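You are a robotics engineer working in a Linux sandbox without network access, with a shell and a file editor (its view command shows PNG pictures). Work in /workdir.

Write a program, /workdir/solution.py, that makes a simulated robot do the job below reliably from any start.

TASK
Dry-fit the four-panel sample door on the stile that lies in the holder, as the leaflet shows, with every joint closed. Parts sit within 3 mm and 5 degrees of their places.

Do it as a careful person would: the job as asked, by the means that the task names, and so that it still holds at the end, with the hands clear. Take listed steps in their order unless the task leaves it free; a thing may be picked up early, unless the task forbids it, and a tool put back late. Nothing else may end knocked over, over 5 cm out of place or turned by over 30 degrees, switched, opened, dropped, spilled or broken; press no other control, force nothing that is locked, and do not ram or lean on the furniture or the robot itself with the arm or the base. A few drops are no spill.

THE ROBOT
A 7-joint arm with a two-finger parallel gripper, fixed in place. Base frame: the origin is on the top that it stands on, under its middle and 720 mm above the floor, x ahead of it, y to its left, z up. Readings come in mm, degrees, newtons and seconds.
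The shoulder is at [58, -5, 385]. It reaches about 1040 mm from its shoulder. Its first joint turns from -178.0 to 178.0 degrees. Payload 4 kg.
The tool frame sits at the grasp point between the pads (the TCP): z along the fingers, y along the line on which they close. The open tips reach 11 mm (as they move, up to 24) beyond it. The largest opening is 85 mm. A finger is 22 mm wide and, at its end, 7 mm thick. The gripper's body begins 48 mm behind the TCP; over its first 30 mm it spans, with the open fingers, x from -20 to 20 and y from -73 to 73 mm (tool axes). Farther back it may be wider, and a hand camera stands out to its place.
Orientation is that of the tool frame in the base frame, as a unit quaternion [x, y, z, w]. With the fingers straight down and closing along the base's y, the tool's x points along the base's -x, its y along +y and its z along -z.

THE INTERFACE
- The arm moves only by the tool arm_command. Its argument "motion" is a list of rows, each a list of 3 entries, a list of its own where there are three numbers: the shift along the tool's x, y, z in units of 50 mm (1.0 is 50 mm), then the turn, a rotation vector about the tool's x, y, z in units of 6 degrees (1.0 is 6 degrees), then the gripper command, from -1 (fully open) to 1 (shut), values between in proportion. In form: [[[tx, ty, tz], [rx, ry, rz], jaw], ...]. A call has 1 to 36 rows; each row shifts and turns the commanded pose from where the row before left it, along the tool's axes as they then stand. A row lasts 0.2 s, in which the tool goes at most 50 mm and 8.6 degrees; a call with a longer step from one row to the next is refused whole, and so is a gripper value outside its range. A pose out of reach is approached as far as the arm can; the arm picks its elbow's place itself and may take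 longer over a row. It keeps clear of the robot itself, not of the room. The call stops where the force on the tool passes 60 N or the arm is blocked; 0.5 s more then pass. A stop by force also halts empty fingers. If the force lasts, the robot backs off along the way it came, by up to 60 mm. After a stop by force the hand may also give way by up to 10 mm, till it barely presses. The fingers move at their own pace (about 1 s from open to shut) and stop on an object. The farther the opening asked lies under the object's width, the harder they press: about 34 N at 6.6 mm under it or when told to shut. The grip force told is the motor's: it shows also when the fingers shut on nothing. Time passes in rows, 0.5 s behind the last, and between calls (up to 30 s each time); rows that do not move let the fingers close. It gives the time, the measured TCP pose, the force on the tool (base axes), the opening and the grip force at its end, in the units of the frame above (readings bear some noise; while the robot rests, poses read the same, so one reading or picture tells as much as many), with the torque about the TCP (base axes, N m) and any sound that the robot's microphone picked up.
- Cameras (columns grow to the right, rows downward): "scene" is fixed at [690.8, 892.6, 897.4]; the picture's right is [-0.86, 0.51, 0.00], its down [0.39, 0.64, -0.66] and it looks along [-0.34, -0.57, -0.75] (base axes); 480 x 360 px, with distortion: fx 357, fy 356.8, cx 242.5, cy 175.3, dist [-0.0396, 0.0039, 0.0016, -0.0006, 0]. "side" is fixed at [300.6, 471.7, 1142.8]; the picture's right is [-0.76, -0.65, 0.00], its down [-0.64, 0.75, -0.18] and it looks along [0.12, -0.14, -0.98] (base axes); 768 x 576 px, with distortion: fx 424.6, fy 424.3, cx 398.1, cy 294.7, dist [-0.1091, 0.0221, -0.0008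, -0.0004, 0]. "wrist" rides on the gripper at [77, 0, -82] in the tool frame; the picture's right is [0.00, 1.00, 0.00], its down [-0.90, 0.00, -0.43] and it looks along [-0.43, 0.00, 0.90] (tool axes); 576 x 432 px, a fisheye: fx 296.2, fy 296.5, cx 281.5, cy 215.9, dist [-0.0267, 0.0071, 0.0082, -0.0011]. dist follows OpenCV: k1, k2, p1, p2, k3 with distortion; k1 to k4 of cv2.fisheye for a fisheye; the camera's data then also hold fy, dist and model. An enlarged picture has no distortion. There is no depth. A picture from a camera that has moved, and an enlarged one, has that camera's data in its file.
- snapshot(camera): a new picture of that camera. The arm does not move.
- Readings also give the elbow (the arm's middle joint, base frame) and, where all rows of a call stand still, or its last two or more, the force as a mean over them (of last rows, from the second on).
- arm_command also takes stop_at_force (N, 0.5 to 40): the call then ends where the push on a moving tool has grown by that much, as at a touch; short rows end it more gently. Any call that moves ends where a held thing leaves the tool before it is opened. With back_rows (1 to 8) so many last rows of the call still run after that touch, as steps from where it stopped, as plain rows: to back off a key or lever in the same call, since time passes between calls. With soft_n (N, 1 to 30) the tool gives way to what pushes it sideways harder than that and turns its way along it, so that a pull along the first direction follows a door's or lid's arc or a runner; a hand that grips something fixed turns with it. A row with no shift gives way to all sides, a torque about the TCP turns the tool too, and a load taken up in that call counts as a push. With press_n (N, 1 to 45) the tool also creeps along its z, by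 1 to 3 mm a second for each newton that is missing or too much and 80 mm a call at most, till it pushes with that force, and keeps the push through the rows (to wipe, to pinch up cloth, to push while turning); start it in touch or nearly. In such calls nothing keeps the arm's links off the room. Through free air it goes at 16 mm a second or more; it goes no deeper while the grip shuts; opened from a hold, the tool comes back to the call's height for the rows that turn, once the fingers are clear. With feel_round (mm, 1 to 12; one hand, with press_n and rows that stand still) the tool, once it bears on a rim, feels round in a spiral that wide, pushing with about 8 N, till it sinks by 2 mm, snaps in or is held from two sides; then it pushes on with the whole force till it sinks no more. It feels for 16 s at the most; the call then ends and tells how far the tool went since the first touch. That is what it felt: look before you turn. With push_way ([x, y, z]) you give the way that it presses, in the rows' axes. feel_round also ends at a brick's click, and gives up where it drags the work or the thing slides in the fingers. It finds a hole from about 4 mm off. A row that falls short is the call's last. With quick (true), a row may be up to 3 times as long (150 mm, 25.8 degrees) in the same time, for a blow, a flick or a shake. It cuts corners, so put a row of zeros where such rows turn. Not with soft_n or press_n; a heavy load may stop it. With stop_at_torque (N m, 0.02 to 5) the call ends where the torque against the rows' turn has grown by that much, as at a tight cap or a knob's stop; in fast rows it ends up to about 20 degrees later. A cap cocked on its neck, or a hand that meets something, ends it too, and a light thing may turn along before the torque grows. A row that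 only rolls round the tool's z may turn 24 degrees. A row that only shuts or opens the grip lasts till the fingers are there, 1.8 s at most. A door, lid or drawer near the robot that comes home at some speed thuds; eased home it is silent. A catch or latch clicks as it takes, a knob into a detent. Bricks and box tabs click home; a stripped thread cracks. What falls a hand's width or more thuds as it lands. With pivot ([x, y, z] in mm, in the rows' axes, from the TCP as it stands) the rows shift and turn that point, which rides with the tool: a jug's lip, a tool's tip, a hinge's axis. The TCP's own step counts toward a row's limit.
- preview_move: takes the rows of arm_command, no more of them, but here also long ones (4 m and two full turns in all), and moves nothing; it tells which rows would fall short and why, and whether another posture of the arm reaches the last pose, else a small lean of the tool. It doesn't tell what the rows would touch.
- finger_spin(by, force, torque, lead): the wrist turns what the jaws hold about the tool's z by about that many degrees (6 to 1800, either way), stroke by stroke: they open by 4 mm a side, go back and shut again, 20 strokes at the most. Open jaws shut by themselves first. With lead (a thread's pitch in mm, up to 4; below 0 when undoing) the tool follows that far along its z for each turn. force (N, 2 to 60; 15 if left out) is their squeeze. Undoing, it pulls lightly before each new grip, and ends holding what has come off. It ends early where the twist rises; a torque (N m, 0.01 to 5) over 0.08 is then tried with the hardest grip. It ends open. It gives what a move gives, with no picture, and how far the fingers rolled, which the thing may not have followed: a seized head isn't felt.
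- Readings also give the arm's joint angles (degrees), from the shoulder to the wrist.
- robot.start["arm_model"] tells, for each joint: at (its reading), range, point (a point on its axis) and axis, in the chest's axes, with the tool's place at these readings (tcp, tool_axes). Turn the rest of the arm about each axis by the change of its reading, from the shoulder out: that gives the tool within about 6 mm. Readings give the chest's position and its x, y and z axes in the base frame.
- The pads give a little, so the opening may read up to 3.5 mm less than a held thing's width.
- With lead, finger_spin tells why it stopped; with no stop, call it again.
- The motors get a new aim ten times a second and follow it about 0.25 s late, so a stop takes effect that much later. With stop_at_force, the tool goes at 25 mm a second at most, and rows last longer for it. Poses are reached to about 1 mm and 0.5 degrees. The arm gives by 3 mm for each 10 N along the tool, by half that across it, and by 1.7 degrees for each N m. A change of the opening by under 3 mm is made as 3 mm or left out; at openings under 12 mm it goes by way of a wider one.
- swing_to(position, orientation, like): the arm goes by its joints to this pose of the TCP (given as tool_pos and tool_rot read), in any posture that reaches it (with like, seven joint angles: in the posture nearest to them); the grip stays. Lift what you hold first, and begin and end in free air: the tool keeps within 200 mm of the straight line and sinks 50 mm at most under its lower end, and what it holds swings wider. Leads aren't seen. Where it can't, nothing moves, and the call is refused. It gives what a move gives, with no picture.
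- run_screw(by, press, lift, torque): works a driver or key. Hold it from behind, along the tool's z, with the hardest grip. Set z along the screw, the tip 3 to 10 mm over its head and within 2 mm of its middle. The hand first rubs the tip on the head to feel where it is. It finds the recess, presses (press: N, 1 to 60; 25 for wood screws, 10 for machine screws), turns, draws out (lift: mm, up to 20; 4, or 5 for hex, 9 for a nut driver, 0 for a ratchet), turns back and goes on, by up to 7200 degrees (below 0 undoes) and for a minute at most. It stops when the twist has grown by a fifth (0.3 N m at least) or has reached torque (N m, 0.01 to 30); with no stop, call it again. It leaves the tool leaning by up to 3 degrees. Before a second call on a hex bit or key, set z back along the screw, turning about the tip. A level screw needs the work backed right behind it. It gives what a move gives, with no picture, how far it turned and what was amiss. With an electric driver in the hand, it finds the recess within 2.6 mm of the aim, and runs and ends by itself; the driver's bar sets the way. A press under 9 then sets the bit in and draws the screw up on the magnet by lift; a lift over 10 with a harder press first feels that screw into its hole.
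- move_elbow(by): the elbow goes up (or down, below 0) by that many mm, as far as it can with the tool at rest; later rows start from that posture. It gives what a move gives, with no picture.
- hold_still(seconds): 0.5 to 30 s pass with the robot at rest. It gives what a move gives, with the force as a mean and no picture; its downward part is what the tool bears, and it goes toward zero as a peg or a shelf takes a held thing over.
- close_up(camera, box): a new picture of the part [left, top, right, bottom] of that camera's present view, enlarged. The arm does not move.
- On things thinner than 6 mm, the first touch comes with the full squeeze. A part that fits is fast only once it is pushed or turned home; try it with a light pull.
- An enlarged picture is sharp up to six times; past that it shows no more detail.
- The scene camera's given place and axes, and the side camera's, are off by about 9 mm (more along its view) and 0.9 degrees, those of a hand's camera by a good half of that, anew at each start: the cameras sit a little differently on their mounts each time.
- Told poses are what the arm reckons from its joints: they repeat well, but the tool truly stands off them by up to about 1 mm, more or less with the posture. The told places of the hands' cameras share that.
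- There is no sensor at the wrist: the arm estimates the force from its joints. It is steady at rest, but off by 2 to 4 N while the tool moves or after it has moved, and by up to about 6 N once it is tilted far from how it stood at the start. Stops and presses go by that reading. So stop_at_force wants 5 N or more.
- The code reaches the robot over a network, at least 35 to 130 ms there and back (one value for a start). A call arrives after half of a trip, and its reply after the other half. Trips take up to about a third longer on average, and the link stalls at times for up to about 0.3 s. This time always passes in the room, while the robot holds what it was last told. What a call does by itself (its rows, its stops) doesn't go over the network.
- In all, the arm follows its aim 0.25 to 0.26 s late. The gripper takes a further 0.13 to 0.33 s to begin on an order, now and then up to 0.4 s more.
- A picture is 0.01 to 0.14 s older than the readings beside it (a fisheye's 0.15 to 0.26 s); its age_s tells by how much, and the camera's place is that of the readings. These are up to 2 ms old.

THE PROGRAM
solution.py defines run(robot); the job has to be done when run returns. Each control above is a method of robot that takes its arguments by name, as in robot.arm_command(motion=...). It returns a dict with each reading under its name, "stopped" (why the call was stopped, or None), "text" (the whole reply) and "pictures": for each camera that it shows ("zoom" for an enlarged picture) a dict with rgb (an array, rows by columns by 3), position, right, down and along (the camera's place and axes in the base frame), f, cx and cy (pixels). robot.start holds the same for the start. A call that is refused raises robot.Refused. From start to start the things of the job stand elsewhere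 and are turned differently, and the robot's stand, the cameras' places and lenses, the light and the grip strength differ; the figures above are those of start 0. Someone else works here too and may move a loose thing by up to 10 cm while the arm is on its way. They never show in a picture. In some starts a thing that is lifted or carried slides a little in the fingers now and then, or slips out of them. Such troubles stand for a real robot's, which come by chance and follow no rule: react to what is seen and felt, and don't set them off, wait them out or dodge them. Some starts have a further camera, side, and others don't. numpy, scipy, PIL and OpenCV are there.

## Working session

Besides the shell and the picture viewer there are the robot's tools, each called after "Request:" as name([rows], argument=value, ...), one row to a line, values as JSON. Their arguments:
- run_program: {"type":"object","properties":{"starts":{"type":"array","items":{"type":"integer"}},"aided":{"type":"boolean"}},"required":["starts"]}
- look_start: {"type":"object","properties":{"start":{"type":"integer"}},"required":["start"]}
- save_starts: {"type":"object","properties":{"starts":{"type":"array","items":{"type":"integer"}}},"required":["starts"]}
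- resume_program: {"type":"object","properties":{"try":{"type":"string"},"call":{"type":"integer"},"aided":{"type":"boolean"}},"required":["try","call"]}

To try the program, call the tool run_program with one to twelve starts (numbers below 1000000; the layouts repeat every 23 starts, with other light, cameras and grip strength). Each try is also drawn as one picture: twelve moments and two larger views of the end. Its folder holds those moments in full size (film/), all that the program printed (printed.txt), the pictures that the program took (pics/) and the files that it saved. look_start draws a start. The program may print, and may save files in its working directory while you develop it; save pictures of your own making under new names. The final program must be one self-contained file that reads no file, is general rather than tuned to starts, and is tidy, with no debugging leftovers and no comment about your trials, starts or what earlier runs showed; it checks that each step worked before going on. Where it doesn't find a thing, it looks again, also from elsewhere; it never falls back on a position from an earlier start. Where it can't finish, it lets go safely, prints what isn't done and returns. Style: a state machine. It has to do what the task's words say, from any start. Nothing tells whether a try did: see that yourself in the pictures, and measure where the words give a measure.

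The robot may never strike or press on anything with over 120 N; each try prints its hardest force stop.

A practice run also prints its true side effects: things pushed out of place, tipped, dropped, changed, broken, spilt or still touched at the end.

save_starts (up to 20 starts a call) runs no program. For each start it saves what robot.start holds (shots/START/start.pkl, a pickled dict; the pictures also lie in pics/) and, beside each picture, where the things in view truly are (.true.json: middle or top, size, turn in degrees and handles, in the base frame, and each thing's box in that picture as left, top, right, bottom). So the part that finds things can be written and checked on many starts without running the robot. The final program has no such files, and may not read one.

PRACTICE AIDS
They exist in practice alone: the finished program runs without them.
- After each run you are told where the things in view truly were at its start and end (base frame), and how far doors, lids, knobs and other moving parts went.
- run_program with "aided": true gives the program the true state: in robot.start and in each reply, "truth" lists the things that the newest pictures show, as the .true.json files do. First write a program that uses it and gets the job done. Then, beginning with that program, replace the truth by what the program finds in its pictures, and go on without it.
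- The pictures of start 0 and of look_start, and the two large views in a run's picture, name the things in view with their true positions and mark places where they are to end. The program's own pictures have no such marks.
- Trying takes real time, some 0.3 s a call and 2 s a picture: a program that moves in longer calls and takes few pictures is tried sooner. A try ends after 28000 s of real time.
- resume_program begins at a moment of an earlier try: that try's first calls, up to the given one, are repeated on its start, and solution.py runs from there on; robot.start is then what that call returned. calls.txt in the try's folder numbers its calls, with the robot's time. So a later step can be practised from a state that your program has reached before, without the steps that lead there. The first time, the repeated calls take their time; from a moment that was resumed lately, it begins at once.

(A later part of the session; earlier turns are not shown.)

View /workdir/runs/061_start171/film.png

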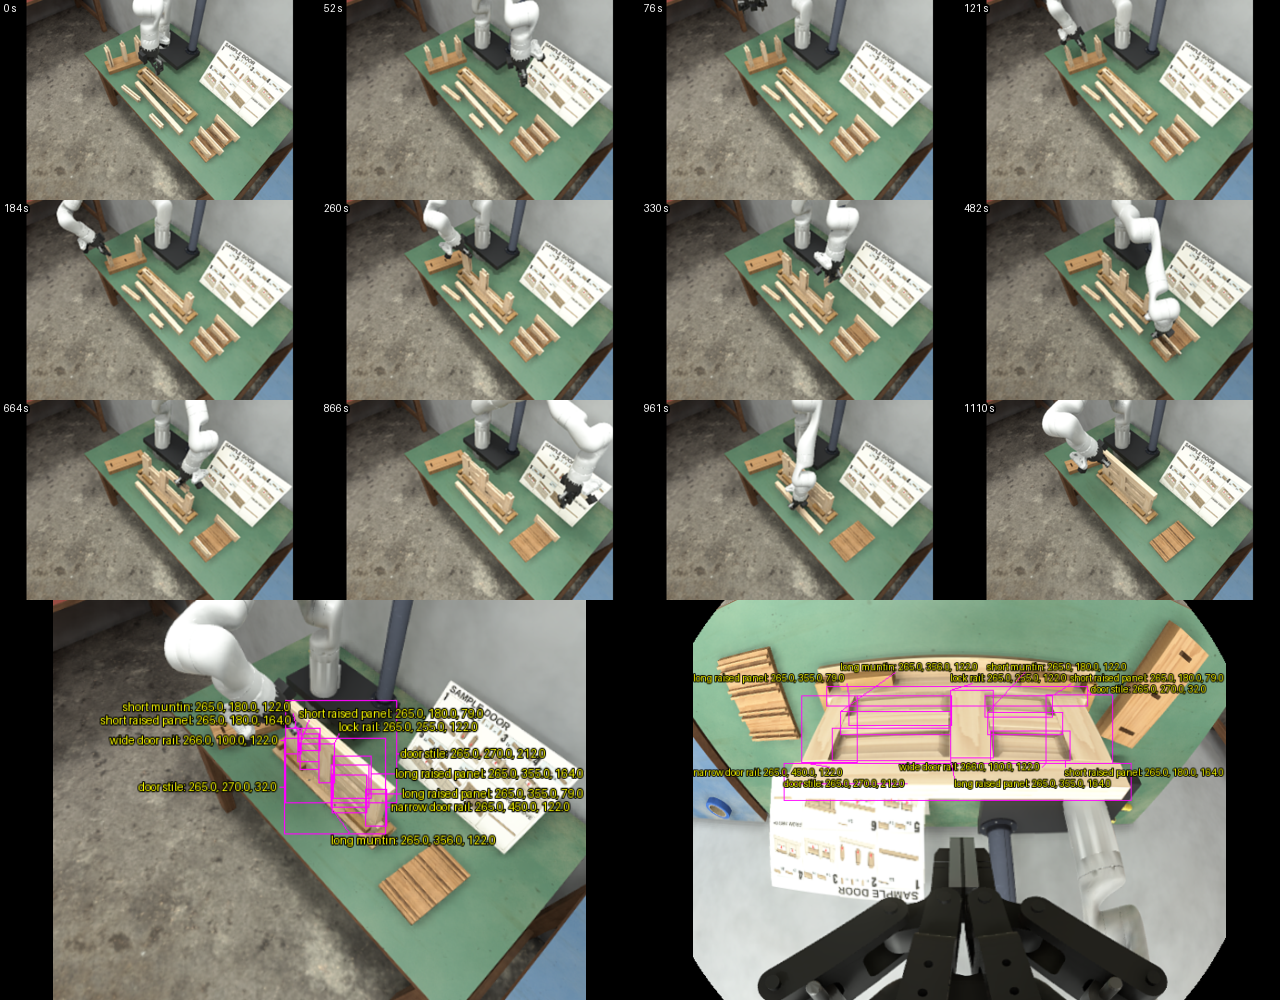

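```bash
cd /workdir && sed -n 1,560p solution.py
```

```text
"""Dry-fit the four-panel sample door on the stile that lies in the holder.

The order is the leaflet's: three rails, two panels, two muntins, two more panels, the top stile.
Things are found by fitting the edges of their shapes to pictures. Each part is looked at before
it is taken, again in the fingers and once more in the door, where an open joint is pressed home.
A part that has fallen is searched for, turned upright in stages and fitted.

Job, at the end of the file, is the state machine.
"""

import collections
import dataclasses
import enum
import functools
import itertools
import operator

import cv2
import numpy as np
from scipy.ndimage import gaussian_filter
from scipy.optimize import least_squares, linear_sum_assignment
from scipy.spatial import ConvexHull, cKDTree
from scipy.spatial.transform import Rotation


# ----------------------------------------------------------------------------
# Rigid poses: 4 x 4 matrices, in millimetres and degrees
# ----------------------------------------------------------------------------

def pose_of(position=(0, 0, 0), turn=(0, 0, 0)):
    """The pose with this position and rotation vector."""
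    pose = np.eye(4)
    pose[:3, :3] = Rotation.from_rotvec(np.radians(turn)).as_matrix()
    pose[:3, 3] = position
    return pose


def shift(x=0.0, y=0.0, z=0.0):
    return pose_of((x, y, z))


def spin(x=0.0, y=0.0, z=0.0):
    return pose_of(turn=(x, y, z))


def twist_of(pose):
    """Position and rotation vector of a pose, as six numbers."""
    return np.r_[pose[:3, 3], np.degrees(Rotation.from_matrix(pose[:3, :3]).as_rotvec())]


def from_twist(twist):
    return pose_of(twist[:3], twist[3:])


def inverse(pose):
    return np.linalg.inv(pose)


def between(a, b):
    """The twist that takes pose a to pose b, in the axes of a."""
    return twist_of(inverse(a) @ b)


def apply(pose, points):
    return np.asarray(points, float) @ pose[:3, :3].T + pose[:3, 3]


def yaw_of(pose):
    return np.degrees(np.arctan2(pose[1, 0], pose[0, 0]))


def opposed(a, b):
    """Whether the x axes of two poses run against each other."""
    return a[:3, 0] @ b[:3, 0] < 0


def wrap(angle):
    return (angle + 180.0) % 360.0 - 180.0


def norm(vectors):
    return np.linalg.norm(vectors, axis=-1)


def raised(pose, by):
    return shift(z=by) @ pose


def at_height(pose, z):
    return raised(pose, z - pose[2, 3])


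def tilt_of(tool):
    """How far the fingers are from pointing straight down."""
    return np.degrees(np.arccos(np.clip(-tool[2, 2], -1, 1)))


def withdrawn(tool, by):
    """The tool moved back as nearly upward as keeps the fingers in their planes."""
    way = np.array([0, 0, 1]) - tool[2, 1] * tool[:3, 1]
    return shift(*(by * way / norm(way))) @ tool


def hand_down(yaw, lean=0.0):
    """Fingers down, camera toward yaw; a positive lean tips the hand away from its camera."""
    return spin(z=yaw) @ spin(y=-lean) @ spin(x=180)


# ----------------------------------------------------------------------------
# Shapes: unions of convex solids. Every part has x along the door, y through
# it and z up, about its own middle.
# ----------------------------------------------------------------------------

class Shape:
    """Convex solids, each given by its corners, with sample points along the outer edges."""

    def __init__(self, solids, spacing=2.0):
        self.solids, planes = solids, []
        for corners in solids:
            faces = ConvexHull(corners).equations
            planes.append(faces[np.unique(faces.round(4) + 0.0, axis=0, return_index=True)[1]])
        self.planes = np.vstack(planes)
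        self.starts = np.cumsum([0] + [len(p) for p in planes[:-1]])
        self.low, self.high = np.vstack(solids).min(0), np.vstack(solids).max(0)
        edges = []
        for corners, faces in zip(solids, planes):
            on = np.abs(corners @ faces[:, :3].T + faces[:, 3]) < 1e-3
            for i, j in itertools.combinations(range(len(corners)), 2):
                if (on[i] & on[j]).sum() == 2:
                    edges.append(self.edge(corners[i], corners[j], faces[on[i] & on[j], :3], spacing))
        self.points, self.tangents, self.faces = map(np.concatenate, zip(*edges))
        self.lines = np.repeat(np.arange(len(edges)), [len(e[0]) for e in edges])

    def edge(self, a, b, faces, spacing):
        """Points, tangents and face normals where this edge is not buried in another solid."""
        count = round(norm(b - a) / spacing - 0.4)
        points = a + (b - a) * (np.arange(count)[:, None] + 0.5) / max(count, 1)
        for mix in ((1, -0.2), (-0.2, 1)):
            points = points[~self.holds(points + 0.05 * np.dot(mix, faces))]
        count = len(points)
        return points, np.tile((b - a) / norm(b - a), (count, 1)), np.tile(faces, (count, 1, 1))

    def distance(self, points):
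        """About how far outside the solid each point lies; below zero inside."""
        heights = points @ self.planes[:, :3].T + self.planes[:, 3]
        return np.maximum.reduceat(heights, self.starts, axis=1).min(1)

    def holds(self, points):
        return self.distance(points) < 0

    def hides(self, eye, points, margin):
        """Which points this solid hides from the eye (both in its own frame)."""
        heights = points @ self.planes[:, :3].T + self.planes[:, 3] - margin
        rates = (eye - points) @ self.planes[:, :3].T
        rates[np.abs(rates) < 1e-9] = 1e-9
        crossing = -heights / rates
        enters = np.maximum.reduceat(np.where(rates < 0, crossing, 0), self.starts, axis=1)
        leaves = np.minimum.reduceat(np.where(rates > 0, crossing, 1), self.starts, axis=1)
        return (leaves > enters).any(1)

    def above(self, z):
        """Keep only the edges above this height."""
        keep = self.points[:, 2] > z
        self.points, self.tangents = self.points[keep], self.tangents[keep]
        self.faces, self.lines = self.faces[keep], self.lines[keep]
        return self

    def corners(self):
        return box(*np.column_stack([self.low, self.high]).ravel())

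    def nearby(self, points, within):
        """Those of the points that lie near its box."""
        return points[((points > self.low - within) & (points < self.high + within)).all(1)]

    def body(self, count):
        """Points strewn evenly through it."""
        points = np.random.default_rng(0).uniform(self.low, self.high, (8 * count, 3))
        return points[self.holds(points)][:count]


def assembly(things, spacing=2.0):
    """One shape made of some (shape, pose) things."""
    return Shape([apply(pose, solid) for shape, pose in things for solid in shape.solids], spacing)


def clearance(shape, pose, things, most=10.0):
    """About how far a shape stays from the nearest of some (shape, pose) things."""
    for other, place in things:
        relative = inverse(place) @ pose
        for solid, points in ((other, apply(relative, shape.points)),
                              (shape, apply(inverse(relative), other.points[::2]))):
            most = solid.distance(solid.nearby(points, most)).min(initial=most)
        if most < 0:
            break
    return most


class Relief:
    """How high things stand over each place of the bench, with a margin round them."""

    CELL, HALF, MARGIN = 5.0, 1500.0, 15.0

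    def __init__(self, things):
        heights = np.zeros((round(2 * self.HALF / self.CELL),) * 2, np.float32)
        solids = [apply(pose, solid) for shape, pose in things for solid in shape.solids]
        for solid in sorted(solids, key=lambda corners: corners[:, 2].max()):
            cv2.fillConvexPoly(heights, cv2.convexHull(self.cells(solid)), solid[:, 2].max())
        self.heights = cv2.dilate(heights, np.ones((9, 9))) + self.MARGIN

    def cells(self, points):
        return np.rint((points[:, :2] + self.HALF) / self.CELL).astype(np.int32)

    def lift(self, points, floor=0.0):
        """By how much the points have to rise to pass over everything and over the floor."""
        columns, rows = self.cells(points).T
        return max(0.0, (np.maximum(self.heights[rows, columns], floor) - points[:, 2]).max())


def box(x0, x1, y0, y1, z0, z1):
    return np.array(list(itertools.product((x0, x1), (y0, y1), (z0, z1))), float)


def slab(length, width, z0, z1, x=0.0, y=0.0):
    return box(x - length / 2, x + length / 2, y - width / 2, y + width / 2, z0, z1)


def tenon(length, height, x=0.0):
    """A tongue with chamfered upper and lower ends."""
    half, cut = height / 2, 2 * CHAMFER
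    return np.vstack([slab(length, TONGUE, LEAD_IN - half, half - LEAD_IN, x),
                      slab(length - cut, TONGUE - cut, -half, half, x)])


THICK = 26.0            # of stiles, rails and muntins
GROOVE = 7.6            # width of the grooves
GROOVE_DEPTH = 8.0
TONGUE = 7.0            # thickness of tenons and panel rims
CHAMFER = 1.25          # width of the chamfers on tenons and rims
LEAD_IN = 2.1           # length of a tenon's chamfer
TENON = 24.3            # length of a rail's tenons
RAIL = 140.0            # a rail from shoulder to shoulder
STILE_LENGTH = 424.0
STILE_HEIGHT = 40.0
STILE_TOP = 52.0        # top of the stile in the holder
RAIL_WIDTH = {"wide": 60.0, "lock": 50.0, "narrow": 40.0}
RAIL_PLACE = {"wide": -170.0, "lock": -15.0, "narrow": 180.0}
BAY_WIDTH = {"short": 100.0, "long": 150.0}
BAY_PLACE = {"short": -90.0, "long": 85.0}
PANEL_HEIGHT = 70.5
MUNTIN_HEIGHT = 30.0
BLOCK_SLOTS = (-100, 0, 100)
STAND_SLOTS = (-90, -30, 30, 90)
SLOT_FLOOR, SLOT_TOP = 12.0, 20.0
HAND_CAMERA = (77.0, 0.0, -82.0)


def cheeks(length, height):
    return [slab(length, (THICK - GROOVE) / 2, -height / 2, height / 2, y=side * (THICK + GROOVE) / 4)
            for side in (-1, 1)]


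def stile_shape():
    ends = [-STILE_LENGTH / 2, STILE_LENGTH / 2]
    ends[1:1] = [x + side * (RAIL_WIDTH[name] / 2 - 8.8)
                 for name, x in RAIL_PLACE.items() for side in (-1, 1)]
    tops = (20, -6, 12, -6, 12, -6, 20)
    core = [box(a, b, -GROOVE / 2, GROOVE / 2, -20, top) for a, b, top in zip(ends, ends[1:], tops)]
    return Shape(cheeks(STILE_LENGTH, STILE_HEIGHT) + core).above(6)


def top_stile_shape():
    """The stile with its groove down."""
    run = STILE_LENGTH - 42
    plugs = [slab(21, GROOVE, -20, GROOVE_DEPTH - 20, side * (run + 21) / 2) for side in (-1, 1)]
    return Shape(cheeks(STILE_LENGTH, STILE_HEIGHT) + [slab(STILE_LENGTH, GROOVE, GROOVE_DEPTH - 20, 20)] + plugs)


def rail_shape(name):
    half = RAIL_WIDTH[name] / 2
    left = -half if name == "wide" else GROOVE_DEPTH - half
    right = half if name == "narrow" else half - GROOVE_DEPTH
    core = box(left, right, -GROOVE / 2, GROOVE / 2, -RAIL / 2, RAIL / 2)
    return Shape(cheeks(2 * half, RAIL) + [core, tenon(2 * half - 18, RAIL + 2 * TENON)])


def muntin_shape(bay):
    body, core = BAY_WIDTH[bay] - 2, MUNTIN_HEIGHT - 2 * GROOVE_DEPTH
    stubs = [tenon(7.0, core, side * (body + 7) / 2) for side in (-1, 1)]
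    return Shape(cheeks(body, MUNTIN_HEIGHT) + [slab(body, GROOVE, -core / 2, core / 2)] + stubs)


def panel_shape(bay):
    def layer(inset, thickness):
        half = PANEL_HEIGHT / 2 - inset
        return slab(BAY_WIDTH[bay] + 14 - 2 * inset, thickness, -half, half)

    return Shape([np.vstack([layer(0, TONGUE - 2 * CHAMFER), layer(1.5, TONGUE)]),
                  np.vstack([layer(9.6, TONGUE), layer(21, 16)])])


def finger_reach(opening):
    """How far the finger tips reach beyond the TCP."""
    return float(np.interp(opening, (0, 26, 50, 70, 85), (24, 23.5, 20.5, 16, 11)))


@functools.cache
def hand_shape(opening, with_camera=True):
    """The gripper with its camera in the tool frame, about as it takes up room."""
    half, tip = opening / 2, finger_reach(opening)
    knuckle = float(np.interp(opening, (0, 40, 85), (63, 67, 73)))
    solids = [slab(40, 76, -100, -48)]
    if with_camera:
        solids += [slab(76, 90, -330, -95), box(-50, -25, -18, 18, -120, -80),
                   box(66, 101, -18, 18, -110, -80), box(30, 88, -46, 46, -170, -135)]
    for side in (-1, 1):
        solids.append(np.vstack([slab(23, 7.5, tip - 40, tip, y=side * (half + 3.75)),
                                 slab(23, 11, tip - 40, tip - 30, y=side * (half + 5.5))]))
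        solids.append(np.vstack([slab(38, 20, tip - 44, tip - 36, y=side * (half + 10)),
                                 slab(38, 60, -85, -62, y=side * (knuckle - 30))]))
    return Shape(solids, spacing=6.0)


STILE = stile_shape()
TOP_STILE = top_stile_shape()
RAILS = {name: rail_shape(name) for name in RAIL_WIDTH}
STANDING_RAILS = [(RAILS[name], shift(x, 0, (STILE_HEIGHT + RAIL) / 2)) for name, x in RAIL_PLACE.items()]
RAIL_TOPS = assembly(STANDING_RAILS).above(130)
FRAME = assembly(STANDING_RAILS + [(STILE, np.eye(4))]).above(6)
MUNTINS = {bay: muntin_shape(bay) for bay in BAY_WIDTH}
PANELS = {bay: panel_shape(bay) for bay in BAY_WIDTH}
HOLDER = Shape([slab(470, 100, 0, 12)]
               + [slab(22, 67, 12, 36, x=s * 224) for s in (-1, 1)]
               + [slab(89, 20, 12, 36, x=s * 145.5, y=t * 23.5) for s in (-1, 1) for t in (-1, 1)])
STILE_IN_HOLDER = assembly([(STILE, np.eye(4)), (HOLDER, shift(z=STILE_HEIGHT / 2 - STILE_TOP))])
BLOCK = Shape([slab(100, 270, 0, 34)])
STAND = Shape([slab(130, 220, 0, SLOT_FLOOR)]
              + [slab(130, 7, SLOT_FLOOR, SLOT_TOP, y=y + s * 8) for y in STAND_SLOTS for s in (-1, 1)])
LEAFLET = Shape([np.vstack([slab(420, 193, 0, 1), slab(420, 2, 264, 265, y=95.5)])], spacing=6.0)
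COLUMN = Shape([slab(130, 130, 0, 270)], spacing=30.0)
ROBOT_PLATE = Shape([box(-95, 125, -122, 207, 0, 100)], spacing=6.0)
ROBOT_POSTS = Shape([slab(96, 96, 100, 440, x=60), slab(70, 70, 100, 900, -50, 165)], spacing=6.0)


# ----------------------------------------------------------------------------
# Vision: fitting the edges of known shapes to pictures
# ----------------------------------------------------------------------------

class View:
    """A picture with its lens, its pose and the solids that may block its sight."""

    def __init__(self, picture):
        self.rgb = np.asarray(picture["rgb"], np.float32)
        axes = np.column_stack([picture["right"], picture["down"], picture["along"]])
        self.pose = self.told = pose_of(picture["position"], np.degrees(Rotation.from_matrix(axes).as_rotvec()))
        self.focal = np.array([picture["f"], picture.get("fy", picture["f"])], float)
        self.centre = np.array([picture["cx"], picture["cy"]], float)
        self.model, self.dist = picture.get("model"), picture.get("dist")
        self.size = np.array(self.rgb.shape[1::-1])
        self.hand = None
        self.blockers = []
        self.blurred = {}
        self.unblocked = None

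    def project(self, points):
        """Pixels of points in the base frame; far outside for those out of sight."""
        p = apply(inverse(self.pose), points)
        flat = p[..., :2] / np.maximum(p[..., 2:], 1e-3)
        r = np.maximum(norm(flat), 1e-9)[..., None]
        if self.model == "fisheye":
            angle = np.arctan(r)
            flat = flat / r * angle * np.polyval([*self.dist[::-1], 1], angle ** 2)
        elif self.model == "radial":
            k1, k2, p1, p2, k3 = self.dist
            x, y, rr = flat[..., :1], flat[..., 1:], np.minimum(r * r, 4)
            flat = flat * np.polyval([k3, k2, k1, 1], rr) + np.concatenate(
                [2 * p1 * x * y + p2 * (rr + 2 * x * x), p1 * (rr + 2 * y * y) + 2 * p2 * x * y], -1)
        return np.where(r < 2.2, flat * self.focal + self.centre, -1e4)

    def shows(self, pixels, margin=3):
        return ((pixels > margin) & (pixels < self.size - 1 - margin)).all(-1)

    def sees(self, points, blockers):
        seen = self.shows(self.project(points))
        for shape, pose, margin in blockers + self.blockers:
            local = inverse(pose)
            seen[seen] = ~shape.hides(apply(local, self.pose[:3, 3]), apply(local, points[seen]),
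                                      margin)
        return seen

    def frame(self, points, margin):
        """The box for an enlarged picture that holds those of the points that are in sight."""
        pixels = self.project(points[self.sees(points, [])])
        if not len(pixels):
            return [0, 0, *self.size.tolist()]
        low, high = pixels.min(0) - margin, pixels.max(0) + margin
        half = np.clip((high - low) / 2, self.size[0] / 12, self.size / 2)
        middle = np.clip((low + high) / 2, half, self.size - half)
        return np.r_[middle - half, middle + half].round().tolist()

    def clear(self):
        """The pixels that none of the blockers covers."""
        if self.unblocked is None:
            covered = np.zeros(self.rgb.shape[:2], np.uint8)
            for shape, pose, _ in self.blockers:
                for solid in shape.solids:
                    rim = (solid[:, None] + solid) / 2
                    pixels = self.project(apply(pose, rim.reshape(-1, 3)))
                    pixels = pixels[pixels[:, 0] > -1e3].astype(np.int32)
                    if len(pixels):
                        cv2.fillConvexPoly(covered, cv2.convexHull(pixels), 1)
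            self.unblocked = cv2.dilate(covered, np.ones((13, 13))) == 0
        return self.unblocked

    def sample(self, pixels, blur):
        if blur not in self.blurred:
            self.blurred[blur] = cv2.GaussianBlur(self.rgb, (0, 0), blur)
        grid = pixels.reshape(len(pixels), -1, 2).astype(np.float32)
        colours = cv2.remap(self.blurred[blur], grid, None, cv2.INTER_LINEAR,
                            borderMode=cv2.BORDER_REPLICATE)
        return colours.reshape(*pixels.shape[:-1], 3)


class Probe:
    """What one picture shows across each visible edge point of a shape."""

    def __init__(self, view, shape, pose, others, reach, step=1):
        points = apply(pose, shape.points)
        blockers = [(shape, pose, -0.05)] + [(s, p, 0.3) for s, p in others]
        eye = apply(inverse(pose), view.pose[:3, 3])
        fronts = (np.einsum("nij,nj->ni", shape.faces, eye - shape.points) > 0).sum(1)
        index = np.flatnonzero(fronts > 0)
        index = index[view.sees(points[index], blockers)]
        pixels = view.project(points[index])
        along = view.project(points[index] + shape.tangents[index] @ pose[:3, :3].T) - pixels
        depth = norm(points[index] - view.pose[:3, 3])
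        facing = norm(along) * depth / view.focal[0]
        keep = (facing > 0.12) & ~self.crowded(pixels, along, depth, shape.lines[index])
        self.index, self.pixels = index[keep], pixels[keep]
        crease = np.sqrt(np.clip(1 - shape.faces[self.index].prod(1).sum(1), 0, 1))
        self.weight = np.minimum(facing[keep] * 1.5, 1) * np.where(fronts[self.index] == 1, 1.0, crease / 2)
        along = along[keep] / norm(along[keep])[:, None]
        self.normal = along[:, ::-1] * (1, -1)
        self.step, self.reach = step, reach
        local = shape.points[self.index]
        self.slopes = np.column_stack(
            [((view.project(apply(pose @ from_twist(0.02 * unit), local)) - self.pixels)
              * self.normal).sum(1) for unit in np.eye(6)]) / (0.02 * step)
        self.offsets = np.zeros((len(local), 2 * reach + 1))
        self.peaks = self.offsets.copy()
        if len(local):
            self.find_peaks(view, along)

    @staticmethod
    def crowded(pixels, along, depth, lines):
        """Points that lie too close beside a nearer, parallel edge to be told from it."""
        hidden = np.zeros(len(pixels), bool)
        if len(pixels) > 1:
            unit = along / np.maximum(norm(along), 1e-6)[:, None]
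            radius = max(4.0, 1.5 * np.percentile(norm(along), 90))
            i, j = cKDTree(pixels).query_pairs(radius, output_type="ndarray").T
            across = np.abs(((pixels[j] - pixels[i]) * unit[i, ::-1] * (1, -1)).sum(1))
            close = (lines[i] != lines[j]) & (across < 3) & (np.abs((unit[i] * unit[j]).sum(1)) > 0.95)
            close &= np.abs(depth[i] - depth[j]) > 3
            hidden[np.where(depth[i] > depth[j], i, j)[close]] = True
        return hidden

    def find_peaks(self, view, along):
        across = np.arange(-self.reach - 2, self.reach + 3) * self.step
        grid = (self.pixels[:, None, None] + across[:, None, None] * self.normal[:, None, None]
                + np.array([-2, -1, 0, 1, 2])[:, None] * 1.2 * along[:, None, None])
        colours = view.sample(grid, 0.7 * self.step).mean(2)
        rise = norm(colours[:, 2:] - colours[:, :-2]) / 2
        left, mid, right = rise[:, :-2], rise[:, 1:-1], rise[:, 2:]
        strength = np.maximum(mid - 1.5, 0)
        strength *= (mid >= left) & (mid > right) & view.shows(grid[:, 2:-2, 2], 1)
        self.peaks = strength / (strength + 7)
        bend = np.minimum(left - 2 * mid + right, -1e-6)
        self.offsets = (np.arange(-self.reach, self.reach + 1)
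                        + np.clip(0.5 * (left - right) / bend, -0.5, 0.5))

    def match(self, twist, width):
        """The offset and the worth of the best edge near where the twist puts each point."""
        worth = self.peaks * np.exp(-0.5 * ((self.offsets - (self.slopes @ twist)[:, None]) / width) ** 2)
        best = worth.argmax(1)[:, None]
        return (np.take_along_axis(self.offsets, best, 1)[:, 0],
                np.take_along_axis(worth, best, 1)[:, 0])


class Fit:
    """The pose of a shape that best explains its edges in some pictures.

    spread holds the expected error of the guess, as a twist about the pivot.
    score is the share of the visible edges that were found, and support the
    same for the edges that fix each axis.
    """

    REACH = 30

    def __init__(self, views, shape, guess, spread, others=(), pivot=(0, 0, 0)):
        self.views, self.shape, self.others = views, shape, list(others)
        self.guess = self.pose = guess
        self.basis = np.diag(np.asarray(spread, float))
        self.basis[:3, 3:] = np.radians(np.cross(pivot, self.basis[3:, 3:])).T
        self.support, self.seen = np.zeros(6), np.zeros(6)
        self.covariance = self.basis @ self.basis.T
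        self.count, self.score = 0, 0.0
        slopes = np.vstack([probe.slopes for probe in self.probes(1)]) @ self.basis
        if len(slopes) < 8:
            return
        travel = 2.5 * np.percentile(norm(slopes), 90)
        while travel > 3:
            step = int(np.ceil(travel / self.REACH))
            self.search(travel / step, step)
            travel = 5 * step * (step > 1)
        for widths in ((2.5, 2, 1.5, 1.2), (1.5, 1.2, 1.0), (1.0, 1.0)):
            self.refine(widths)

    def probes(self, reach, step=1):
        return [Probe(v, self.shape, self.pose, self.others, reach, step) for v in self.views]

    def search(self, travel, step):
        """Scatter poses that move the edges by up to travel steps, then finer ones round the best."""
        probes = self.probes(self.REACH + 8, step)
        slopes = np.vstack([probe.slopes for probe in probes]) @ self.basis
        if len(slopes) < 8:
            return
        table = np.vstack([probe.peaks * probe.weight[:, None] for probe in probes])
        axes = np.linalg.eigh(slopes.T @ slopes)[1]
        unit = 1 / np.maximum(np.percentile(np.abs(slopes @ axes), 98, 0), 1e-6)
        telling = np.minimum(norm(slopes @ axes * unit), 1.5)
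        table *= (telling / telling.mean())[:, None]
        thin = slice(None, None, len(slopes) // 500 + 1)
        slopes, table = slopes[thin].astype(np.float32), np.pad(table[thin], ((0, 0), (1, 1)))
        columns = np.arange(table.shape[1])
        off = np.linalg.solve(self.basis, between(self.guess, self.pose))
        random = np.random.default_rng(0)
        cloud, size = np.zeros((1, 6)), travel / 2
        for width, keep in ((travel / 6 + 1, 150), (travel / 12 + 1, 60), (1.5, 30), (1.1, 10), (0.9, 1)):
            soft = (table[:, None] * np.exp(-0.5 * ((columns[:, None] - columns) / width) ** 2)).max(2)
            jumps = random.standard_t(3, (2400, 6)) * np.minimum(size * unit, 1.0)
            cloud = np.vstack([cloud, np.resize(cloud, jumps.shape) + jumps @ axes.T])
            column = np.clip(cloud.astype(np.float32) @ slopes.T + len(columns) / 2, 0, len(columns) - 1)
            score = soft[np.arange(len(soft)), column.astype(np.int16)].sum(1)
            score -= 0.4 * ((cloud + off) ** 2).sum(1)
            cloud, size = cloud[np.argsort(-score)[:keep]], 0.5 * width
        self.pose = self.pose @ from_twist(self.basis @ cloud[0])

    def refine(self, widths):
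        probes = self.probes(7)
        slopes = np.vstack([p.slopes for p in probes])
        if not len(slopes):
            return
        share = np.concatenate([p.weight for p in probes])
        prior = inverse(self.basis @ self.basis.T)
        off, twist = between(self.guess, self.pose), np.zeros(6)
        for width in widths:
            offset, worth = map(np.concatenate, zip(*(p.match(twist, width) for p in probes)))
            weighted = slopes.T * worth * share / 1.5
            self.covariance = inverse(weighted @ slopes + prior)
            twist = self.covariance @ (weighted @ offset - prior @ off)
```

```bash
cd /workdir && sed -n 560,1080p solution.py
```

```text
            twist = self.covariance @ (weighted @ offset - prior @ off)
        self.pose = self.pose @ from_twist(twist)
        found = worth > 0.2
        pull = (slopes / np.maximum(np.abs(slopes).max(0), 1e-9)) ** 2 * share[:, None]
        self.seen = pull.sum(0)
        self.support = found @ pull / np.maximum(self.seen, 1e-9)
        self.count, self.score = len(found), float(found @ share / share.sum())


def calibrate(fits, stile):
    """How the hand camera sits on its mount, where the stile is, and how many of its fits agree with both."""
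    arm_error = np.diag([0.35, 0.35, 0.35, 0.05, 0.05, 0.05]) ** 2
    seen = [(fit.views[0].told, inverse(fit.views[0].pose) @ fit.pose,
             np.linalg.cholesky(inverse(fit.covariance + arm_error)).T) for fit in fits]
    spread = np.array([4, 4, 6, 0.6, 0.6, 0.6, 30, 30, 0.4, 0.08, 0.05, 5])

    def errors(x):
        mount, pose = from_twist(x[:6]), stile @ from_twist(x[6:])
        return np.concatenate([w @ between(pose, told @ mount @ relative)
                               for told, relative, w in seen] + [x / spread])

    x = np.zeros(12)
    for loss in ("soft_l1", "cauchy"):
        x = least_squares(errors, x, loss=loss, f_scale=2.0).x
    misses = np.abs(errors(x)[:-len(x)]).reshape(-1, 6).max(1)
    return from_twist(x[:6]), stile @ from_twist(x[6:]), int((misses < 6).sum())


# ----------------------------------------------------------------------------
# Survey: finding things on the bench without a guess
# ----------------------------------------------------------------------------

class Survey:
    """Pictures laid flat onto level planes, in which the top outlines of things are sought."""

    CELL = 3.0
    BINS = 12

    def __init__(self, views, middle=(250, 0), half=900):
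        self.views = views
        self.origin = np.asarray(middle[:2], float) - half
        steps = np.arange(0, 2 * half, self.CELL)
        self.grid = np.stack(np.meshgrid(steps, steps), -1) + self.origin
        self.planes = {}
        self.bench, self.bare = self.find_bench()
        self.open = self.bench & ~self.bare

    def flatten(self, view, z):
        """The picture as it falls on the plane at height z, and where that is valid."""
        points = np.dstack([self.grid, np.full(self.grid.shape[:2], z)])
        pixels = view.project(points)
        cells = np.clip(pixels, 0, view.size - 1).astype(int)
        valid = view.shows(pixels) & view.clear()[cells[..., 1], cells[..., 0]]
        return view.sample(pixels, 0.7), valid

    def find_bench(self):
        """The cells within the bench top, and those where its green shows."""
        bare = np.zeros(self.grid.shape[:2], bool)
        for view in self.views:
            flat, valid = self.flatten(view, 0.0)
            bare |= valid & is_green(flat)
        bare = cv2.morphologyEx(bare.astype(np.uint8), cv2.MORPH_OPEN, np.ones((3, 3)))
        _, labels, stats, _ = cv2.connectedComponentsWithStats(bare)
        large = np.isin(labels, 1 + np.flatnonzero(stats[1:, cv2.CC_STAT_AREA] > 400))
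        bench = np.zeros_like(bare)
        if large.any():
            cv2.fillConvexPoly(bench, cv2.convexHull(cv2.findNonZero(large.astype(np.uint8))), 1)
        return cv2.dilate(bench, np.ones((21, 21))) > 0, bare > 0

    def edges(self, z):
        """For each direction of a normal, how plainly the pictures show an edge at this height."""
        if z not in self.planes:
            angles = np.pi * np.arange(self.BINS) / self.BINS
            total = np.zeros((self.BINS, *self.grid.shape[:2]), np.float32)
            count = np.zeros(self.grid.shape[:2], np.float32)
            for view in self.views:
                flat, valid = self.flatten(view, z)
                gx, gy = (cv2.Sobel(flat, cv2.CV_32F, *axis) / 8 for axis in ((1, 0), (0, 1)))
                xx, xy, yy = (gx * gx).sum(2), (gx * gy).sum(2), (gy * gy).sum(2)
                strength = np.sqrt(xx + yy)
                strength = valid * strength / (strength + 12) / (xx + yy + 1e-3)
                for k, angle in enumerate(angles):
                    agree = (xx - yy) * float(np.cos(2 * angle)) + 2 * xy * float(np.sin(2 * angle))
                    total[k] += np.maximum(agree * strength, 0)
                count += valid
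            total /= np.maximum(count, 1)
            self.planes[z] = np.stack([cv2.GaussianBlur(t, (0, 0), 0.8) for t in total])
        return self.planes[z]

    def cells(self, points):
        return np.rint((np.asarray(points)[..., :2] - self.origin) / self.CELL).astype(np.int32)

    def cover(self, things, view=None, margin=0):
        """The cells that lie under things, or behind them as a picture has it."""
        covered = np.zeros(self.bare.shape, np.uint8)
        for corners in (apply(pose, solid) for shape, pose in things for solid in shape.solids):
            if view is not None:
                eye = view.pose[:3, 3]
                corners = eye + (corners - eye) * eye[2] / np.maximum(eye[2] - corners[:, 2:], 20)
            cv2.fillConvexPoly(covered, cv2.convexHull(self.cells(corners)), 1)
        return cv2.dilate(covered, np.ones((2 * margin + 1,) * 2)) > 0

    def claim(self, shape, pose):
        """Leave the room that a known thing takes out of further searches."""
        self.open &= ~self.cover([(shape, pose)])

    def stands_free(self, shape, pose):
        """Whether the bench shows round most of a place, and not within it."""
        rim = np.array([(x, y, 0) for x in np.linspace(-1, 1, 9) for y in (-1, 1)] + [(-1, 0, 0), (1, 0, 0)])
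        shares = []
        for points in (rim * (shape.high + 9), rim * (shape.high - 7)):
            columns, rows = np.clip(self.cells(apply(pose, points)), 0, len(self.bare) - 1).T
            shares.append(self.bare[rows, columns].mean())
        return shares[0] > 0.4 and shares[1] < 0.3

    def candidates(self, outline, count=4):
        """The likeliest places, as (score, pose on the bench), of an outline of (z, length, width, x, y)."""
        width = self.bare.shape[1]
        spots = np.flatnonzero(self.open)
        if not len(spots):
            return []
        sides = []
        for z, length, across, x, y in outline:
            for axis, (run, gap) in enumerate(((length, across), (across, length))):
                marks = np.linspace(-0.45, 0.45, int(np.clip(run / 14, 3, 14))) * run
                points = np.array(list(itertools.product(marks, (-gap / 2, gap / 2))))
                sides.append((z, axis, (points[:, ::-1] if axis else points) + (x, y)))
        yaws = np.arange(0, 180, 1.5 if outline[0][1] > 300 else 3.0)
        best, best_yaw = np.zeros(len(spots)), np.zeros(len(spots))
        for yaw in yaws:
            sums, weights = np.zeros((2, len(spots)), np.float32), np.zeros(2)
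            for z, axis, points in sides:
                normal = round((yaw + 90 * (1 - axis)) * self.BINS / 180) % self.BINS
                plane = self.edges(z)[normal].ravel()
                steps = np.rint(points @ spin(z=yaw)[:2, :2].T / self.CELL).astype(int) @ (1, width)
                for step in steps:
                    sums[axis] += plane.take(spots + step, mode="clip")
                weights[axis] += len(steps)
            score = np.sqrt(sums[0] * sums[1] / weights.prod())
            best_yaw[score > best] = yaw
            best = np.maximum(best, score)
        places, found = self.grid.reshape(-1, 2)[spots], []
        for _ in range(count):
            k = best.argmax()
            found.append((float(best[k]), shift(*places[k]) @ spin(z=best_yaw[k])))
            best[norm(places - places[k]) < 15] = 0
        return found


class Contours:
    """The edges in a picture, as the distance from each pixel to the nearest one that runs in each direction."""

    BINS = 12

    def __init__(self, view):
        self.view = view
        smooth = cv2.GaussianBlur(view.rgb, (0, 0), 1.2)
        edges = cv2.Canny(smooth.astype(np.uint8), 14, 30, L2gradient=True) > 0
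        gx, gy = (cv2.Sobel(smooth, cv2.CV_32F, *axis) for axis in ((1, 0), (0, 1)))
        doubled = np.degrees(np.arctan2(-2 * (gx * gy).sum(2), (gy * gy - gx * gx).sum(2)))
        self.distances = np.stack([
            cv2.distanceTransform((~edges | (np.abs(wrap(doubled - angle)) > 32)).astype(np.uint8), cv2.DIST_L2, 3)
            for angle in np.arange(self.BINS) * 360 / self.BINS])

    def agreement(self, shape, places, turns, slack):
        """For many poses of a shape, the share of its outline that has such an edge within about the slack."""
        view, some = self.view, slice(None, None, len(shape.points) // 90)
        local, axes = shape.points[some], turns.as_matrix().transpose(0, 2, 1)
        eyes = turns.inv().apply(view.pose[:3, 3] - places)
        fronts = (np.einsum("pfj,npj->npf", shape.faces[some], eyes[:, None] - local, optimize=True) > 0).sum(2)
        pixels = view.project(local @ axes + places[:, None])
        along = view.project((local + shape.tangents[some]) @ axes + places[:, None]) - pixels
        bins = np.rint(np.arctan2(along[..., 1], along[..., 0]) * self.BINS / np.pi).astype(int) % self.BINS
        columns, rows = np.moveaxis(np.clip(pixels, 0, view.size - 1).astype(int), -1, 0)
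        misses = self.distances[bins, rows, columns] * norm(eyes)[:, None] / view.focal[0]
        found = np.where(view.shows(pixels), np.exp(-misses / slack), 0.3)
        weights = np.choose(fronts, (0, 1, 0.3))
        return (found * weights).sum(1) / weights.sum(1)


class Hull:
    """The room over the bench, with the votes of the pictures on where a thing is.

    Each picture votes along its lines of sight: for, where it shows the colour of
    the thing, and against, where it shows the bench.
    """

    LAYER = 4.0
    LAYERS = 68

    def __init__(self, survey, maps, things=()):
        self.survey = survey
        self.size = np.array([survey.CELL, survey.CELL, self.LAYER])
        self.origin = np.r_[survey.origin, -self.LAYER / 2]
        self.votes = np.zeros((self.LAYERS, *survey.bare.shape), np.float32)
        for view, votes in zip(survey.views, maps):
            x, y, z = (view.pose[:3, 3] - self.origin) / self.size
            for k, layer in enumerate(self.votes):
                scale = z / max(z - k, 5)
                warp = np.array([[scale, 0, x * (1 - scale)], [0, scale, y * (1 - scale)]])
                layer += cv2.warpAffine(votes, warp, layer.shape, flags=cv2.INTER_LINEAR | cv2.WARP_INVERSE_MAP)
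        self.votes[0] = -len(maps)
        for shape, pose in things:
            corners = self.cells(apply(pose, shape.corners()))
            cells = np.mgrid[tuple(map(slice, corners.min(0), corners.max(0) + 1))].reshape(3, -1).T
            inside = shape.distance(apply(inverse(pose), cells * self.size + self.origin)) < -1
            self.votes[tuple(cells[inside].T[::-1])] = -len(maps)

    def cells(self, points):
        cells = np.rint((points - self.origin) / self.size).astype(int)
        return np.clip(cells, 0, np.array(self.votes.shape[::-1]) - 1)

    def likely_places(self, count, random):
        """Points over the bench, drawn where the votes are high."""
        votes = (self.votes * self.survey.bench).ravel()
        cells = np.flatnonzero(votes > 0.3 * max(votes.max(), 1))
        if not len(cells):
            return np.zeros((0, 3))
        drawn = random.choice(cells, count, p=votes[cells] ** 3 / (votes[cells] ** 3).sum())
        return np.column_stack(np.unravel_index(drawn, self.votes.shape)[::-1]) * self.size + self.origin

    def search(self, shape, count, contours=()):
        """The poses of a shape that gather the most votes, and whose outlines lie on the contours."""
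        random, body, turns = np.random.default_rng(0), shape.body(100), Rotation.random(20000, 0)
        places = self.likely_places(len(turns), random)
        if not len(places):
            return []
        places -= turns.apply(random.choice(body, len(turns))) / 2
        swing = 1 / np.maximum(np.sqrt((shape.high ** 2).sum() - shape.high ** 2), 25)
        for size, keep in ((14, 400), (10, 200), (7, 100), (5, 60), (3.5, 40), (2.5, 30), (2, 20), (0, count)):
            points = np.einsum("nij,pj->npi", turns.as_matrix(), body) + places[:, None]
            scores = self.votes[tuple(self.cells(points).T[::-1])].mean(0) - places[:, 2] / 400
            for picture in contours:
                scores += len(self.survey.views) / len(contours) * picture.agreement(shape, places, turns, 2 + size / 2)
            best = self.distinct(np.argsort(-scores)[:2500], places, turns, shape.high, keep)
            if size:
                jumps = random.normal(size=(6000, 6)) * size * random.uniform(0.2, 1, (6000, 1))
                jumps[:len(best)] = 0
                best = np.resize(best, len(jumps))
                places = places[best] + jumps[:, :3]
                turns = turns[best] * Rotation.from_rotvec(jumps[:, 3:] * swing)
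        return [pose_of(places[k], np.degrees(turns[k].as_rotvec())) for k in best]

    @staticmethod
    def distinct(order, places, turns, half, count):
        """The first few in the order that differ in where they are or how they lie."""
        axes = turns[order].as_matrix()
        spread = np.einsum("nij,j,nkj->nik", axes, half, axes).reshape(-1, 9)
        marks, kept = np.hstack([places[order], spread]), []
        while len(order) and len(kept) < count:
            kept.append(order[0])
            far = norm(marks - marks[0]) > 9
            order, marks = order[far], marks[far]
        return np.array(kept)


def wood_maps(survey, parts, racks, others):
    """Votes for the pale wood of the door where none of the known parts accounts for it."""
    flats, zones = [], []
    for view in survey.views:
        flat, valid = survey.flatten(view, 0.0)
        red, green, blue = np.moveaxis(flat, -1, 0)
        bins = np.dstack([flat.mean(2) / 16, (red - green + 30) / 5, (red - blue + 30) / 8])
        zone = np.select([~valid, survey.cover(parts, view), survey.cover(parts, view, 2),
                          survey.cover(others, view, 3), survey.cover(racks, view, 2)], [0, 1, 0, 0, 2], 3)
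        flats.append((np.clip(bins, 0, 19).astype(int) @ (400, 20, 1), valid & is_green(flat)))
        zones.append(zone)
    colours, green = map(np.array, zip(*flats))
    zones = np.array(zones)
    shares = np.array([np.bincount(colours[(zones == zone) & ~green], minlength=8000) for zone in range(4)])
    shares = gaussian_filter((shares / (shares.sum(1, keepdims=True) + 1)).reshape(4, 20, 20, 20), (0, 1, 0.7, 0.7))
    shares = shares.reshape(4, -1)
    pale = np.clip(3 * shares[1] / (shares[1] + shares + 1e-4) - 1.2, 0, 1)
    return np.where(green, -2, pale[zones, colours] * (zones >= 2)).astype(np.float32)


def find_leaflet(survey):
    """The pose of the leaflet in which its face covers the most white, and the least else, in the pictures."""
    random, maps = np.random.default_rng(0), []
    for view in survey.views:
        white = (view.rgb.min(2) > 0.82 * np.percentile(view.rgb.min(2), 99.5)).astype(np.uint8)
        white = cv2.morphologyEx(white, cv2.MORPH_OPEN, np.ones((3, 3)))
        white = cv2.morphologyEx(white, cv2.MORPH_CLOSE, np.ones((13, 13))) & ~is_green(view.rgb)
        maps.append(np.pad(view.clear() * (2.0 * white - 1), 1))
    across, up = random.uniform(-1, 1, (2, 150))
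    face = np.column_stack([across, up, (1 + up) / 2]) * LEAFLET.high
    cloud = np.column_stack([random.choice(survey.grid[survey.bench], 3000), random.uniform(0, 360, 3000)])
    for size, keep in ((30, 60), (15, 20), (7, 5), (3, 1), (0, 1)):
        turns = Rotation.from_euler("z", cloud[:, 2:], degrees=True)
        points = np.einsum("nij,pj->npi", turns.as_matrix(), face) + (cloud * (1, 1, 0))[:, None]
        normals, scores = turns.apply((0, -LEAFLET.high[2], 2 * LEAFLET.high[1])), 0
        for view, votes in zip(survey.views, maps):
            rays = view.pose[:3, 3] - points
            area = np.maximum((rays * normals[:, None]).sum(2), 0) / norm(rays) ** 3
            pixels = np.clip(view.project(points) + 1, 0, view.size + 1).astype(int)
            scores = scores + (area * votes[pixels[..., 1], pixels[..., 0]]).sum(1)
        best = cloud[np.argsort(-scores)[:keep]]
        cloud = np.resize(best, (600, 3)) + size * random.normal(size=(600, 3)) * (1, 1, 0.3)
    return Fit(survey.views, LEAFLET, shift(*best[0, :2]) @ spin(z=best[0, 2]), (12, 12, 0.5, 0.1, 0.1, 4)).pose


def is_green(rgb):
    red, green, blue = np.moveaxis(rgb, -1, 0)
    return (green > 1.12 * red + 2) & (green > 0.98 * blue)


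HOLDER_OUTLINE = ([(STILE_TOP, STILE_LENGTH, THICK, 0, 0), (12, 470, 100, 0, 0)]
                  + [(36, 22, 67, s * 224, 0) for s in (-1, 1)]
                  + [(36, 89, 67, s * 145.5, 0) for s in (-1, 1)])
STILE_OUTLINE = [(STILE_HEIGHT, STILE_LENGTH, THICK, 0, 0)]
MUNTIN_OUTLINE = {bay: [(MUNTIN_HEIGHT, width - 2, THICK, 0, 0)] for bay, width in BAY_WIDTH.items()}
BLOCK_OUTLINE = [(34, 100, 270, 0, 0)]
STAND_OUTLINE = [(SLOT_FLOOR, 130, 220, 0, 0)] + [(SLOT_TOP, 130, 23, 0, y) for y in STAND_SLOTS]


# ----------------------------------------------------------------------------
# The arm: reach, moves and pictures
# ----------------------------------------------------------------------------

class Trouble(Exception):
    """A step did not work out."""


class Arm:
    """The robot, with the pose that it was last told (aim) and the pose that it reads (pose)."""

    FULL_OPENING = 85.0

    def __init__(self, robot):
        self.robot = robot
        model = robot.start["arm_model"]
        shoulder, elbow, wrist = (np.array(model["point"][i]) for i in (1, 3, 5))
        self.shoulder = np.array([*model["point"][0][:2], shoulder[2]]) + robot.start["chest position"]
        self.links = norm(np.array([elbow - shoulder, wrist - elbow, model["tcp"] - wrist]))
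        self.limits = np.array(model["range"])
        self.jaw = -1.0
        self.read(robot.start)
        self.aim = self.pose
        self.lenses = {name: View(robot.start["pictures"][name]) for name in ("wrist", "scene")}
        self.camera = inverse(self.pose) @ self.lenses["wrist"].told
        self.mounts = {"wrist": np.eye(4)}      # how each calibrated camera sits, from its told pose
        self.anchors = {}                       # shifts that make a camera agree with the place at hand

    def read(self, reply):
        self.reply = reply
        self.pose = pose_of(reply["tool_pos"], np.degrees(Rotation.from_quat(reply["tool_rot"]).as_rotvec()))
        self.force = np.array(reply.get("mean force", reply["wrist_force"]), float)
        self.opening = reply["gripper_width"]
        self.stopped = reply.get("stopped")

    # -- reach

    def wrist(self, tool):
        return tool[:3, 3] - self.links[2] * tool[:3, 2]

    def posture(self, tool):
        """Joint angles for a tool pose with the elbow up, and the room left to the joint limits."""
        upper, fore, _ = self.links
        x, y, z = self.wrist(tool) - self.shoulder
        cosine = (x * x + y * y + z * z - upper ** 2 - fore ** 2) / (2 * upper * fore)
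        elbow = np.arccos(np.clip(cosine, -1, 1))
        base = np.arctan2(y, x)
        lift = np.arctan2(np.hypot(x, y), z) - np.arctan2(fore * np.sin(elbow), upper + fore * np.cos(elbow))
        base, lift, elbow = np.degrees([base, lift, elbow])
        rest = (spin(y=-lift - elbow) @ spin(z=-base) @ tool @ spin(z=180))[:3, :3]
        roll, pitch, turn = np.degrees([np.arctan2(rest[1, 2], rest[0, 2]), np.arccos(np.clip(rest[2, 2], -1, 1)),
                                        np.arctan2(rest[2, 1], -rest[2, 0])])
        ease = max(min(110 - abs(roll), pitch - 12), 5)     # a wrist that is straight or bent back is a last choice
        ease = min(ease, max(82 - base, lift - 17, 5))      # and so is an elbow beside the top of the robot's post
        if abs(roll) > 110:
            roll, pitch, turn = wrap(roll + 180), -pitch, wrap(turn + 180)
        joints = np.array([base, lift, 0, elbow, -roll, pitch, -turn])
        room = np.minimum(joints - self.limits[:, 0], self.limits[:, 1] - joints)
        return joints, min(*room[[1, 5, 6]], 110 + base, 98 - base, lift + 8, elbow - 22, 2.5 * room[3], ease,
                           self.limits[6, 1] - abs(turn + roll) * (pitch < 25))

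    def room(self, *tools):
        return min(self.posture(tool)[1] for tool in tools)

    def eased(self, tool):
        """The pose, drawn toward the base or turned where the arm would have to stretch or overbend its wrist."""
        for _ in range(15):
            offset = self.wrist(tool) - self.shoulder
            most = np.sqrt(max((0.98 * self.links[:2].sum()) ** 2 - offset[2] ** 2, 0))
            tool = shift(*offset[:2] * min(most / norm(offset[:2]) - 1, 0)) @ tool
            if abs(self.posture(tool)[0][5]) < self.limits[5, 1] - 2:
                break
            axis = np.cross(tool[:3, 2], np.subtract(*self.forearm(tool)[:2])) @ tool[:3, :3]
            tool = tool @ spin(*(2 * axis / norm(axis)))
        return tool

    def forearm(self, tool):
        """Points along the forearm, from the wrist on."""
        base, lift, _, elbow = self.posture(tool)[0][:4]
        return self.wrist(tool) - np.outer((0, 70, 140, 210), (spin(z=base) @ spin(y=lift + elbow))[:3, 2])

    def bearing(self, point):
        return float(np.degrees(np.arctan2(*(np.asarray(point)[:2] - self.shoulder[:2])[::-1])))

    def way_to(self, goal, step, turn):
        """Poses from here to the goal, in which the hand keeps off the base and the wrist never winds up."""
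        def describe(tool, roll):
            swing = np.cross((0, 0, -1), tool[:3, 2])
            swing *= tilt_of(tool) / max(norm(swing), 1e-9)
            wound = self.bearing(self.wrist(tool)) + roll
            return np.r_[tool[:3, 3], swing[:2], wound + wrap(yaw_of(spin(*-swing) @ tool) - wound)]

        def offsets(tool):
            return np.array([tool[:2, 3], self.wrist(tool)[:2]]) - self.shoulder[:2]

        start = describe(self.aim, self.reply["joint angles"][6])
        end = describe(goal, self.posture(goal)[0][6])
        nearest = np.min([norm(offsets(self.aim)), norm(offsets(goal)), (200, 260)], 0)
        most_back = min(self.posture(self.aim)[0][1], self.posture(goal)[0][1], 0) - 2
        count = int(np.ceil(max(norm((end - start)[:3]) / step, norm((end - start)[3:]) / turn, 1)))
        poses = []
        for x, y, z, *swing, yaw in np.linspace(start, end, count + 1)[1:]:
            tool = shift(x, y, z) @ spin(*swing) @ hand_down(yaw)
            points = offsets(tool)
            outward = points[0] / norm(points[0])
            short = np.maximum(nearest ** 2 - norm(points) ** 2, 0)
            push = (np.sqrt((points @ outward) ** 2 + short) - np.abs(points @ outward)).max()
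            while self.posture(shift(*(push * outward)) @ tool)[0][1] < most_back:
                push += 10
            poses.append(shift(*(push * outward)) @ tool)
        return poses

    def looking_at(self, point, yaw, lean, distance, ahead=0.0):
        """The tool pose that has the point this far from the camera, so many degrees above its axis."""
        tool = hand_down(yaw, lean)
        sight = apply(tool @ self.camera @ spin(x=ahead), (0, 0, distance))
        return shift(*(point - sight)) @ tool

    # -- moves

    def follow(self, poses, step=30.0, turn=6.0, rest=1, **options):
        """Go through the poses in straight rows; False if a call was stopped on the way."""
        rows, last = [], self.aim
        for goal in poses:
            start, twist = last, between(last, goal)
            count = int(np.ceil(max(norm(twist[:3]) / step, norm(twist[3:]) / turn, 1e-6)))
            for k in range(1, count + 1):
                pose = start @ from_twist(twist * k / count)
                rows.append((between(last, pose), pose))
                last = pose
        rows += [(np.zeros(6), last)] * rest
        for first in range(0, len(rows), 36):
            batch = rows[first:first + 36]
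            motion = [[(t[:3] / 50).tolist(), (t[3:] / 6).tolist(), self.jaw] for t, _ in batch]
            self.read(self.robot.arm_command(motion=motion, **options))
            self.aim = batch[-1][1]
            error = between(self.aim, self.pose)
            if self.stopped or norm(error[:3]) > 15 or norm(error[3:]) > 5:
                self.aim = self.pose
                return False
        return True

    def move(self, *poses, **options):
        """Go through free air; being stopped is trouble."""
        if not self.follow(poses, **options):
            raise Trouble(f"the arm stopped short: {self.stopped or 'it could not follow'}")
        error = between(self.aim, self.pose)
        drift = np.r_[0.3 * error[:3] if norm(error[:3]) < 1.2 else 0.8 * error[:3],
                      error[3:] * (norm(error[3:]) > 0.8)]
        self.aim = self.aim @ from_twist(drift)

    def raise_elbow(self):
        """Bring the elbow back up where it has swung out sideways."""
        lift = self.posture(self.aim)[0][1]
        sunk = self.shoulder[2] + self.links[0] * np.cos(np.radians(lift)) - self.reply["elbow"][2]
        if abs(self.reply["joint angles"][2]) > 18 and lift > 15:
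            self.read(self.robot.move_elbow(by=float(max(sunk, 0) + 50)))

    def free_elbow(self):
        """Reach outward if the elbow is hemmed in by the top of the robot's post."""
        x, y, z = self.reply["elbow"]
        if x < 115 and y > 115 and z > 760:
            outward = apply(spin(z=self.bearing(self.aim[:3, 3])), (90, 0, 15))
            self.follow([shift(*outward) @ self.aim], step=10, stop_at_force=12)
            self.raise_elbow()

    def far_from(self, tool, base_or_hand=60.0):
        """Whether the joints are far from the usual posture at a pose."""
        joints, room = self.posture(tool)
        slack = (base_or_hand, 60, 60, 120, 120, 120, 2 * base_or_hand)
        return room > 0 and (np.abs(joints - self.reply["joint angles"]) > slack).any()

    def swing(self, tool):
        """Go by the joints to a pose, and to the usual posture there; stay where there is no such way."""
        self.free_elbow()
        try:
            self.read(self.robot.swing_to(position=tool[:3, 3].tolist(), like=self.posture(tool)[0].tolist(),
                                          orientation=Rotation.from_matrix(tool[:3, :3]).as_quat().tolist()))
        except self.robot.Refused:
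            return
        self.aim = self.pose
        if self.stopped:
            raise Trouble(f"the arm stopped short: {self.stopped}")

    def wait(self, seconds):
        self.read(self.robot.hold_still(seconds=seconds))

    def set_jaw(self, opening):
        """The opening that the fingers take during the next move."""
        self.jaw = float(np.clip(1 - 2 * opening / self.FULL_OPENING, -1, 1))

    def grip(self, opening):
        self.set_jaw(opening)
        self.follow([], rest=4)

    # -- pictures

    def snapshot(self, camera="wrist"):
        return self.placed(View(self.robot.snapshot(camera=camera)["pictures"][camera]), camera)

    def close_up(self, points, margin=10.0, camera="wrist"):
        """An enlarged picture round some points."""
        lens = self.lenses[camera]
        if camera == "wrist":
            lens.told = self.pose @ self.camera
        frame = self.placed(lens, camera).frame(points, margin)
```

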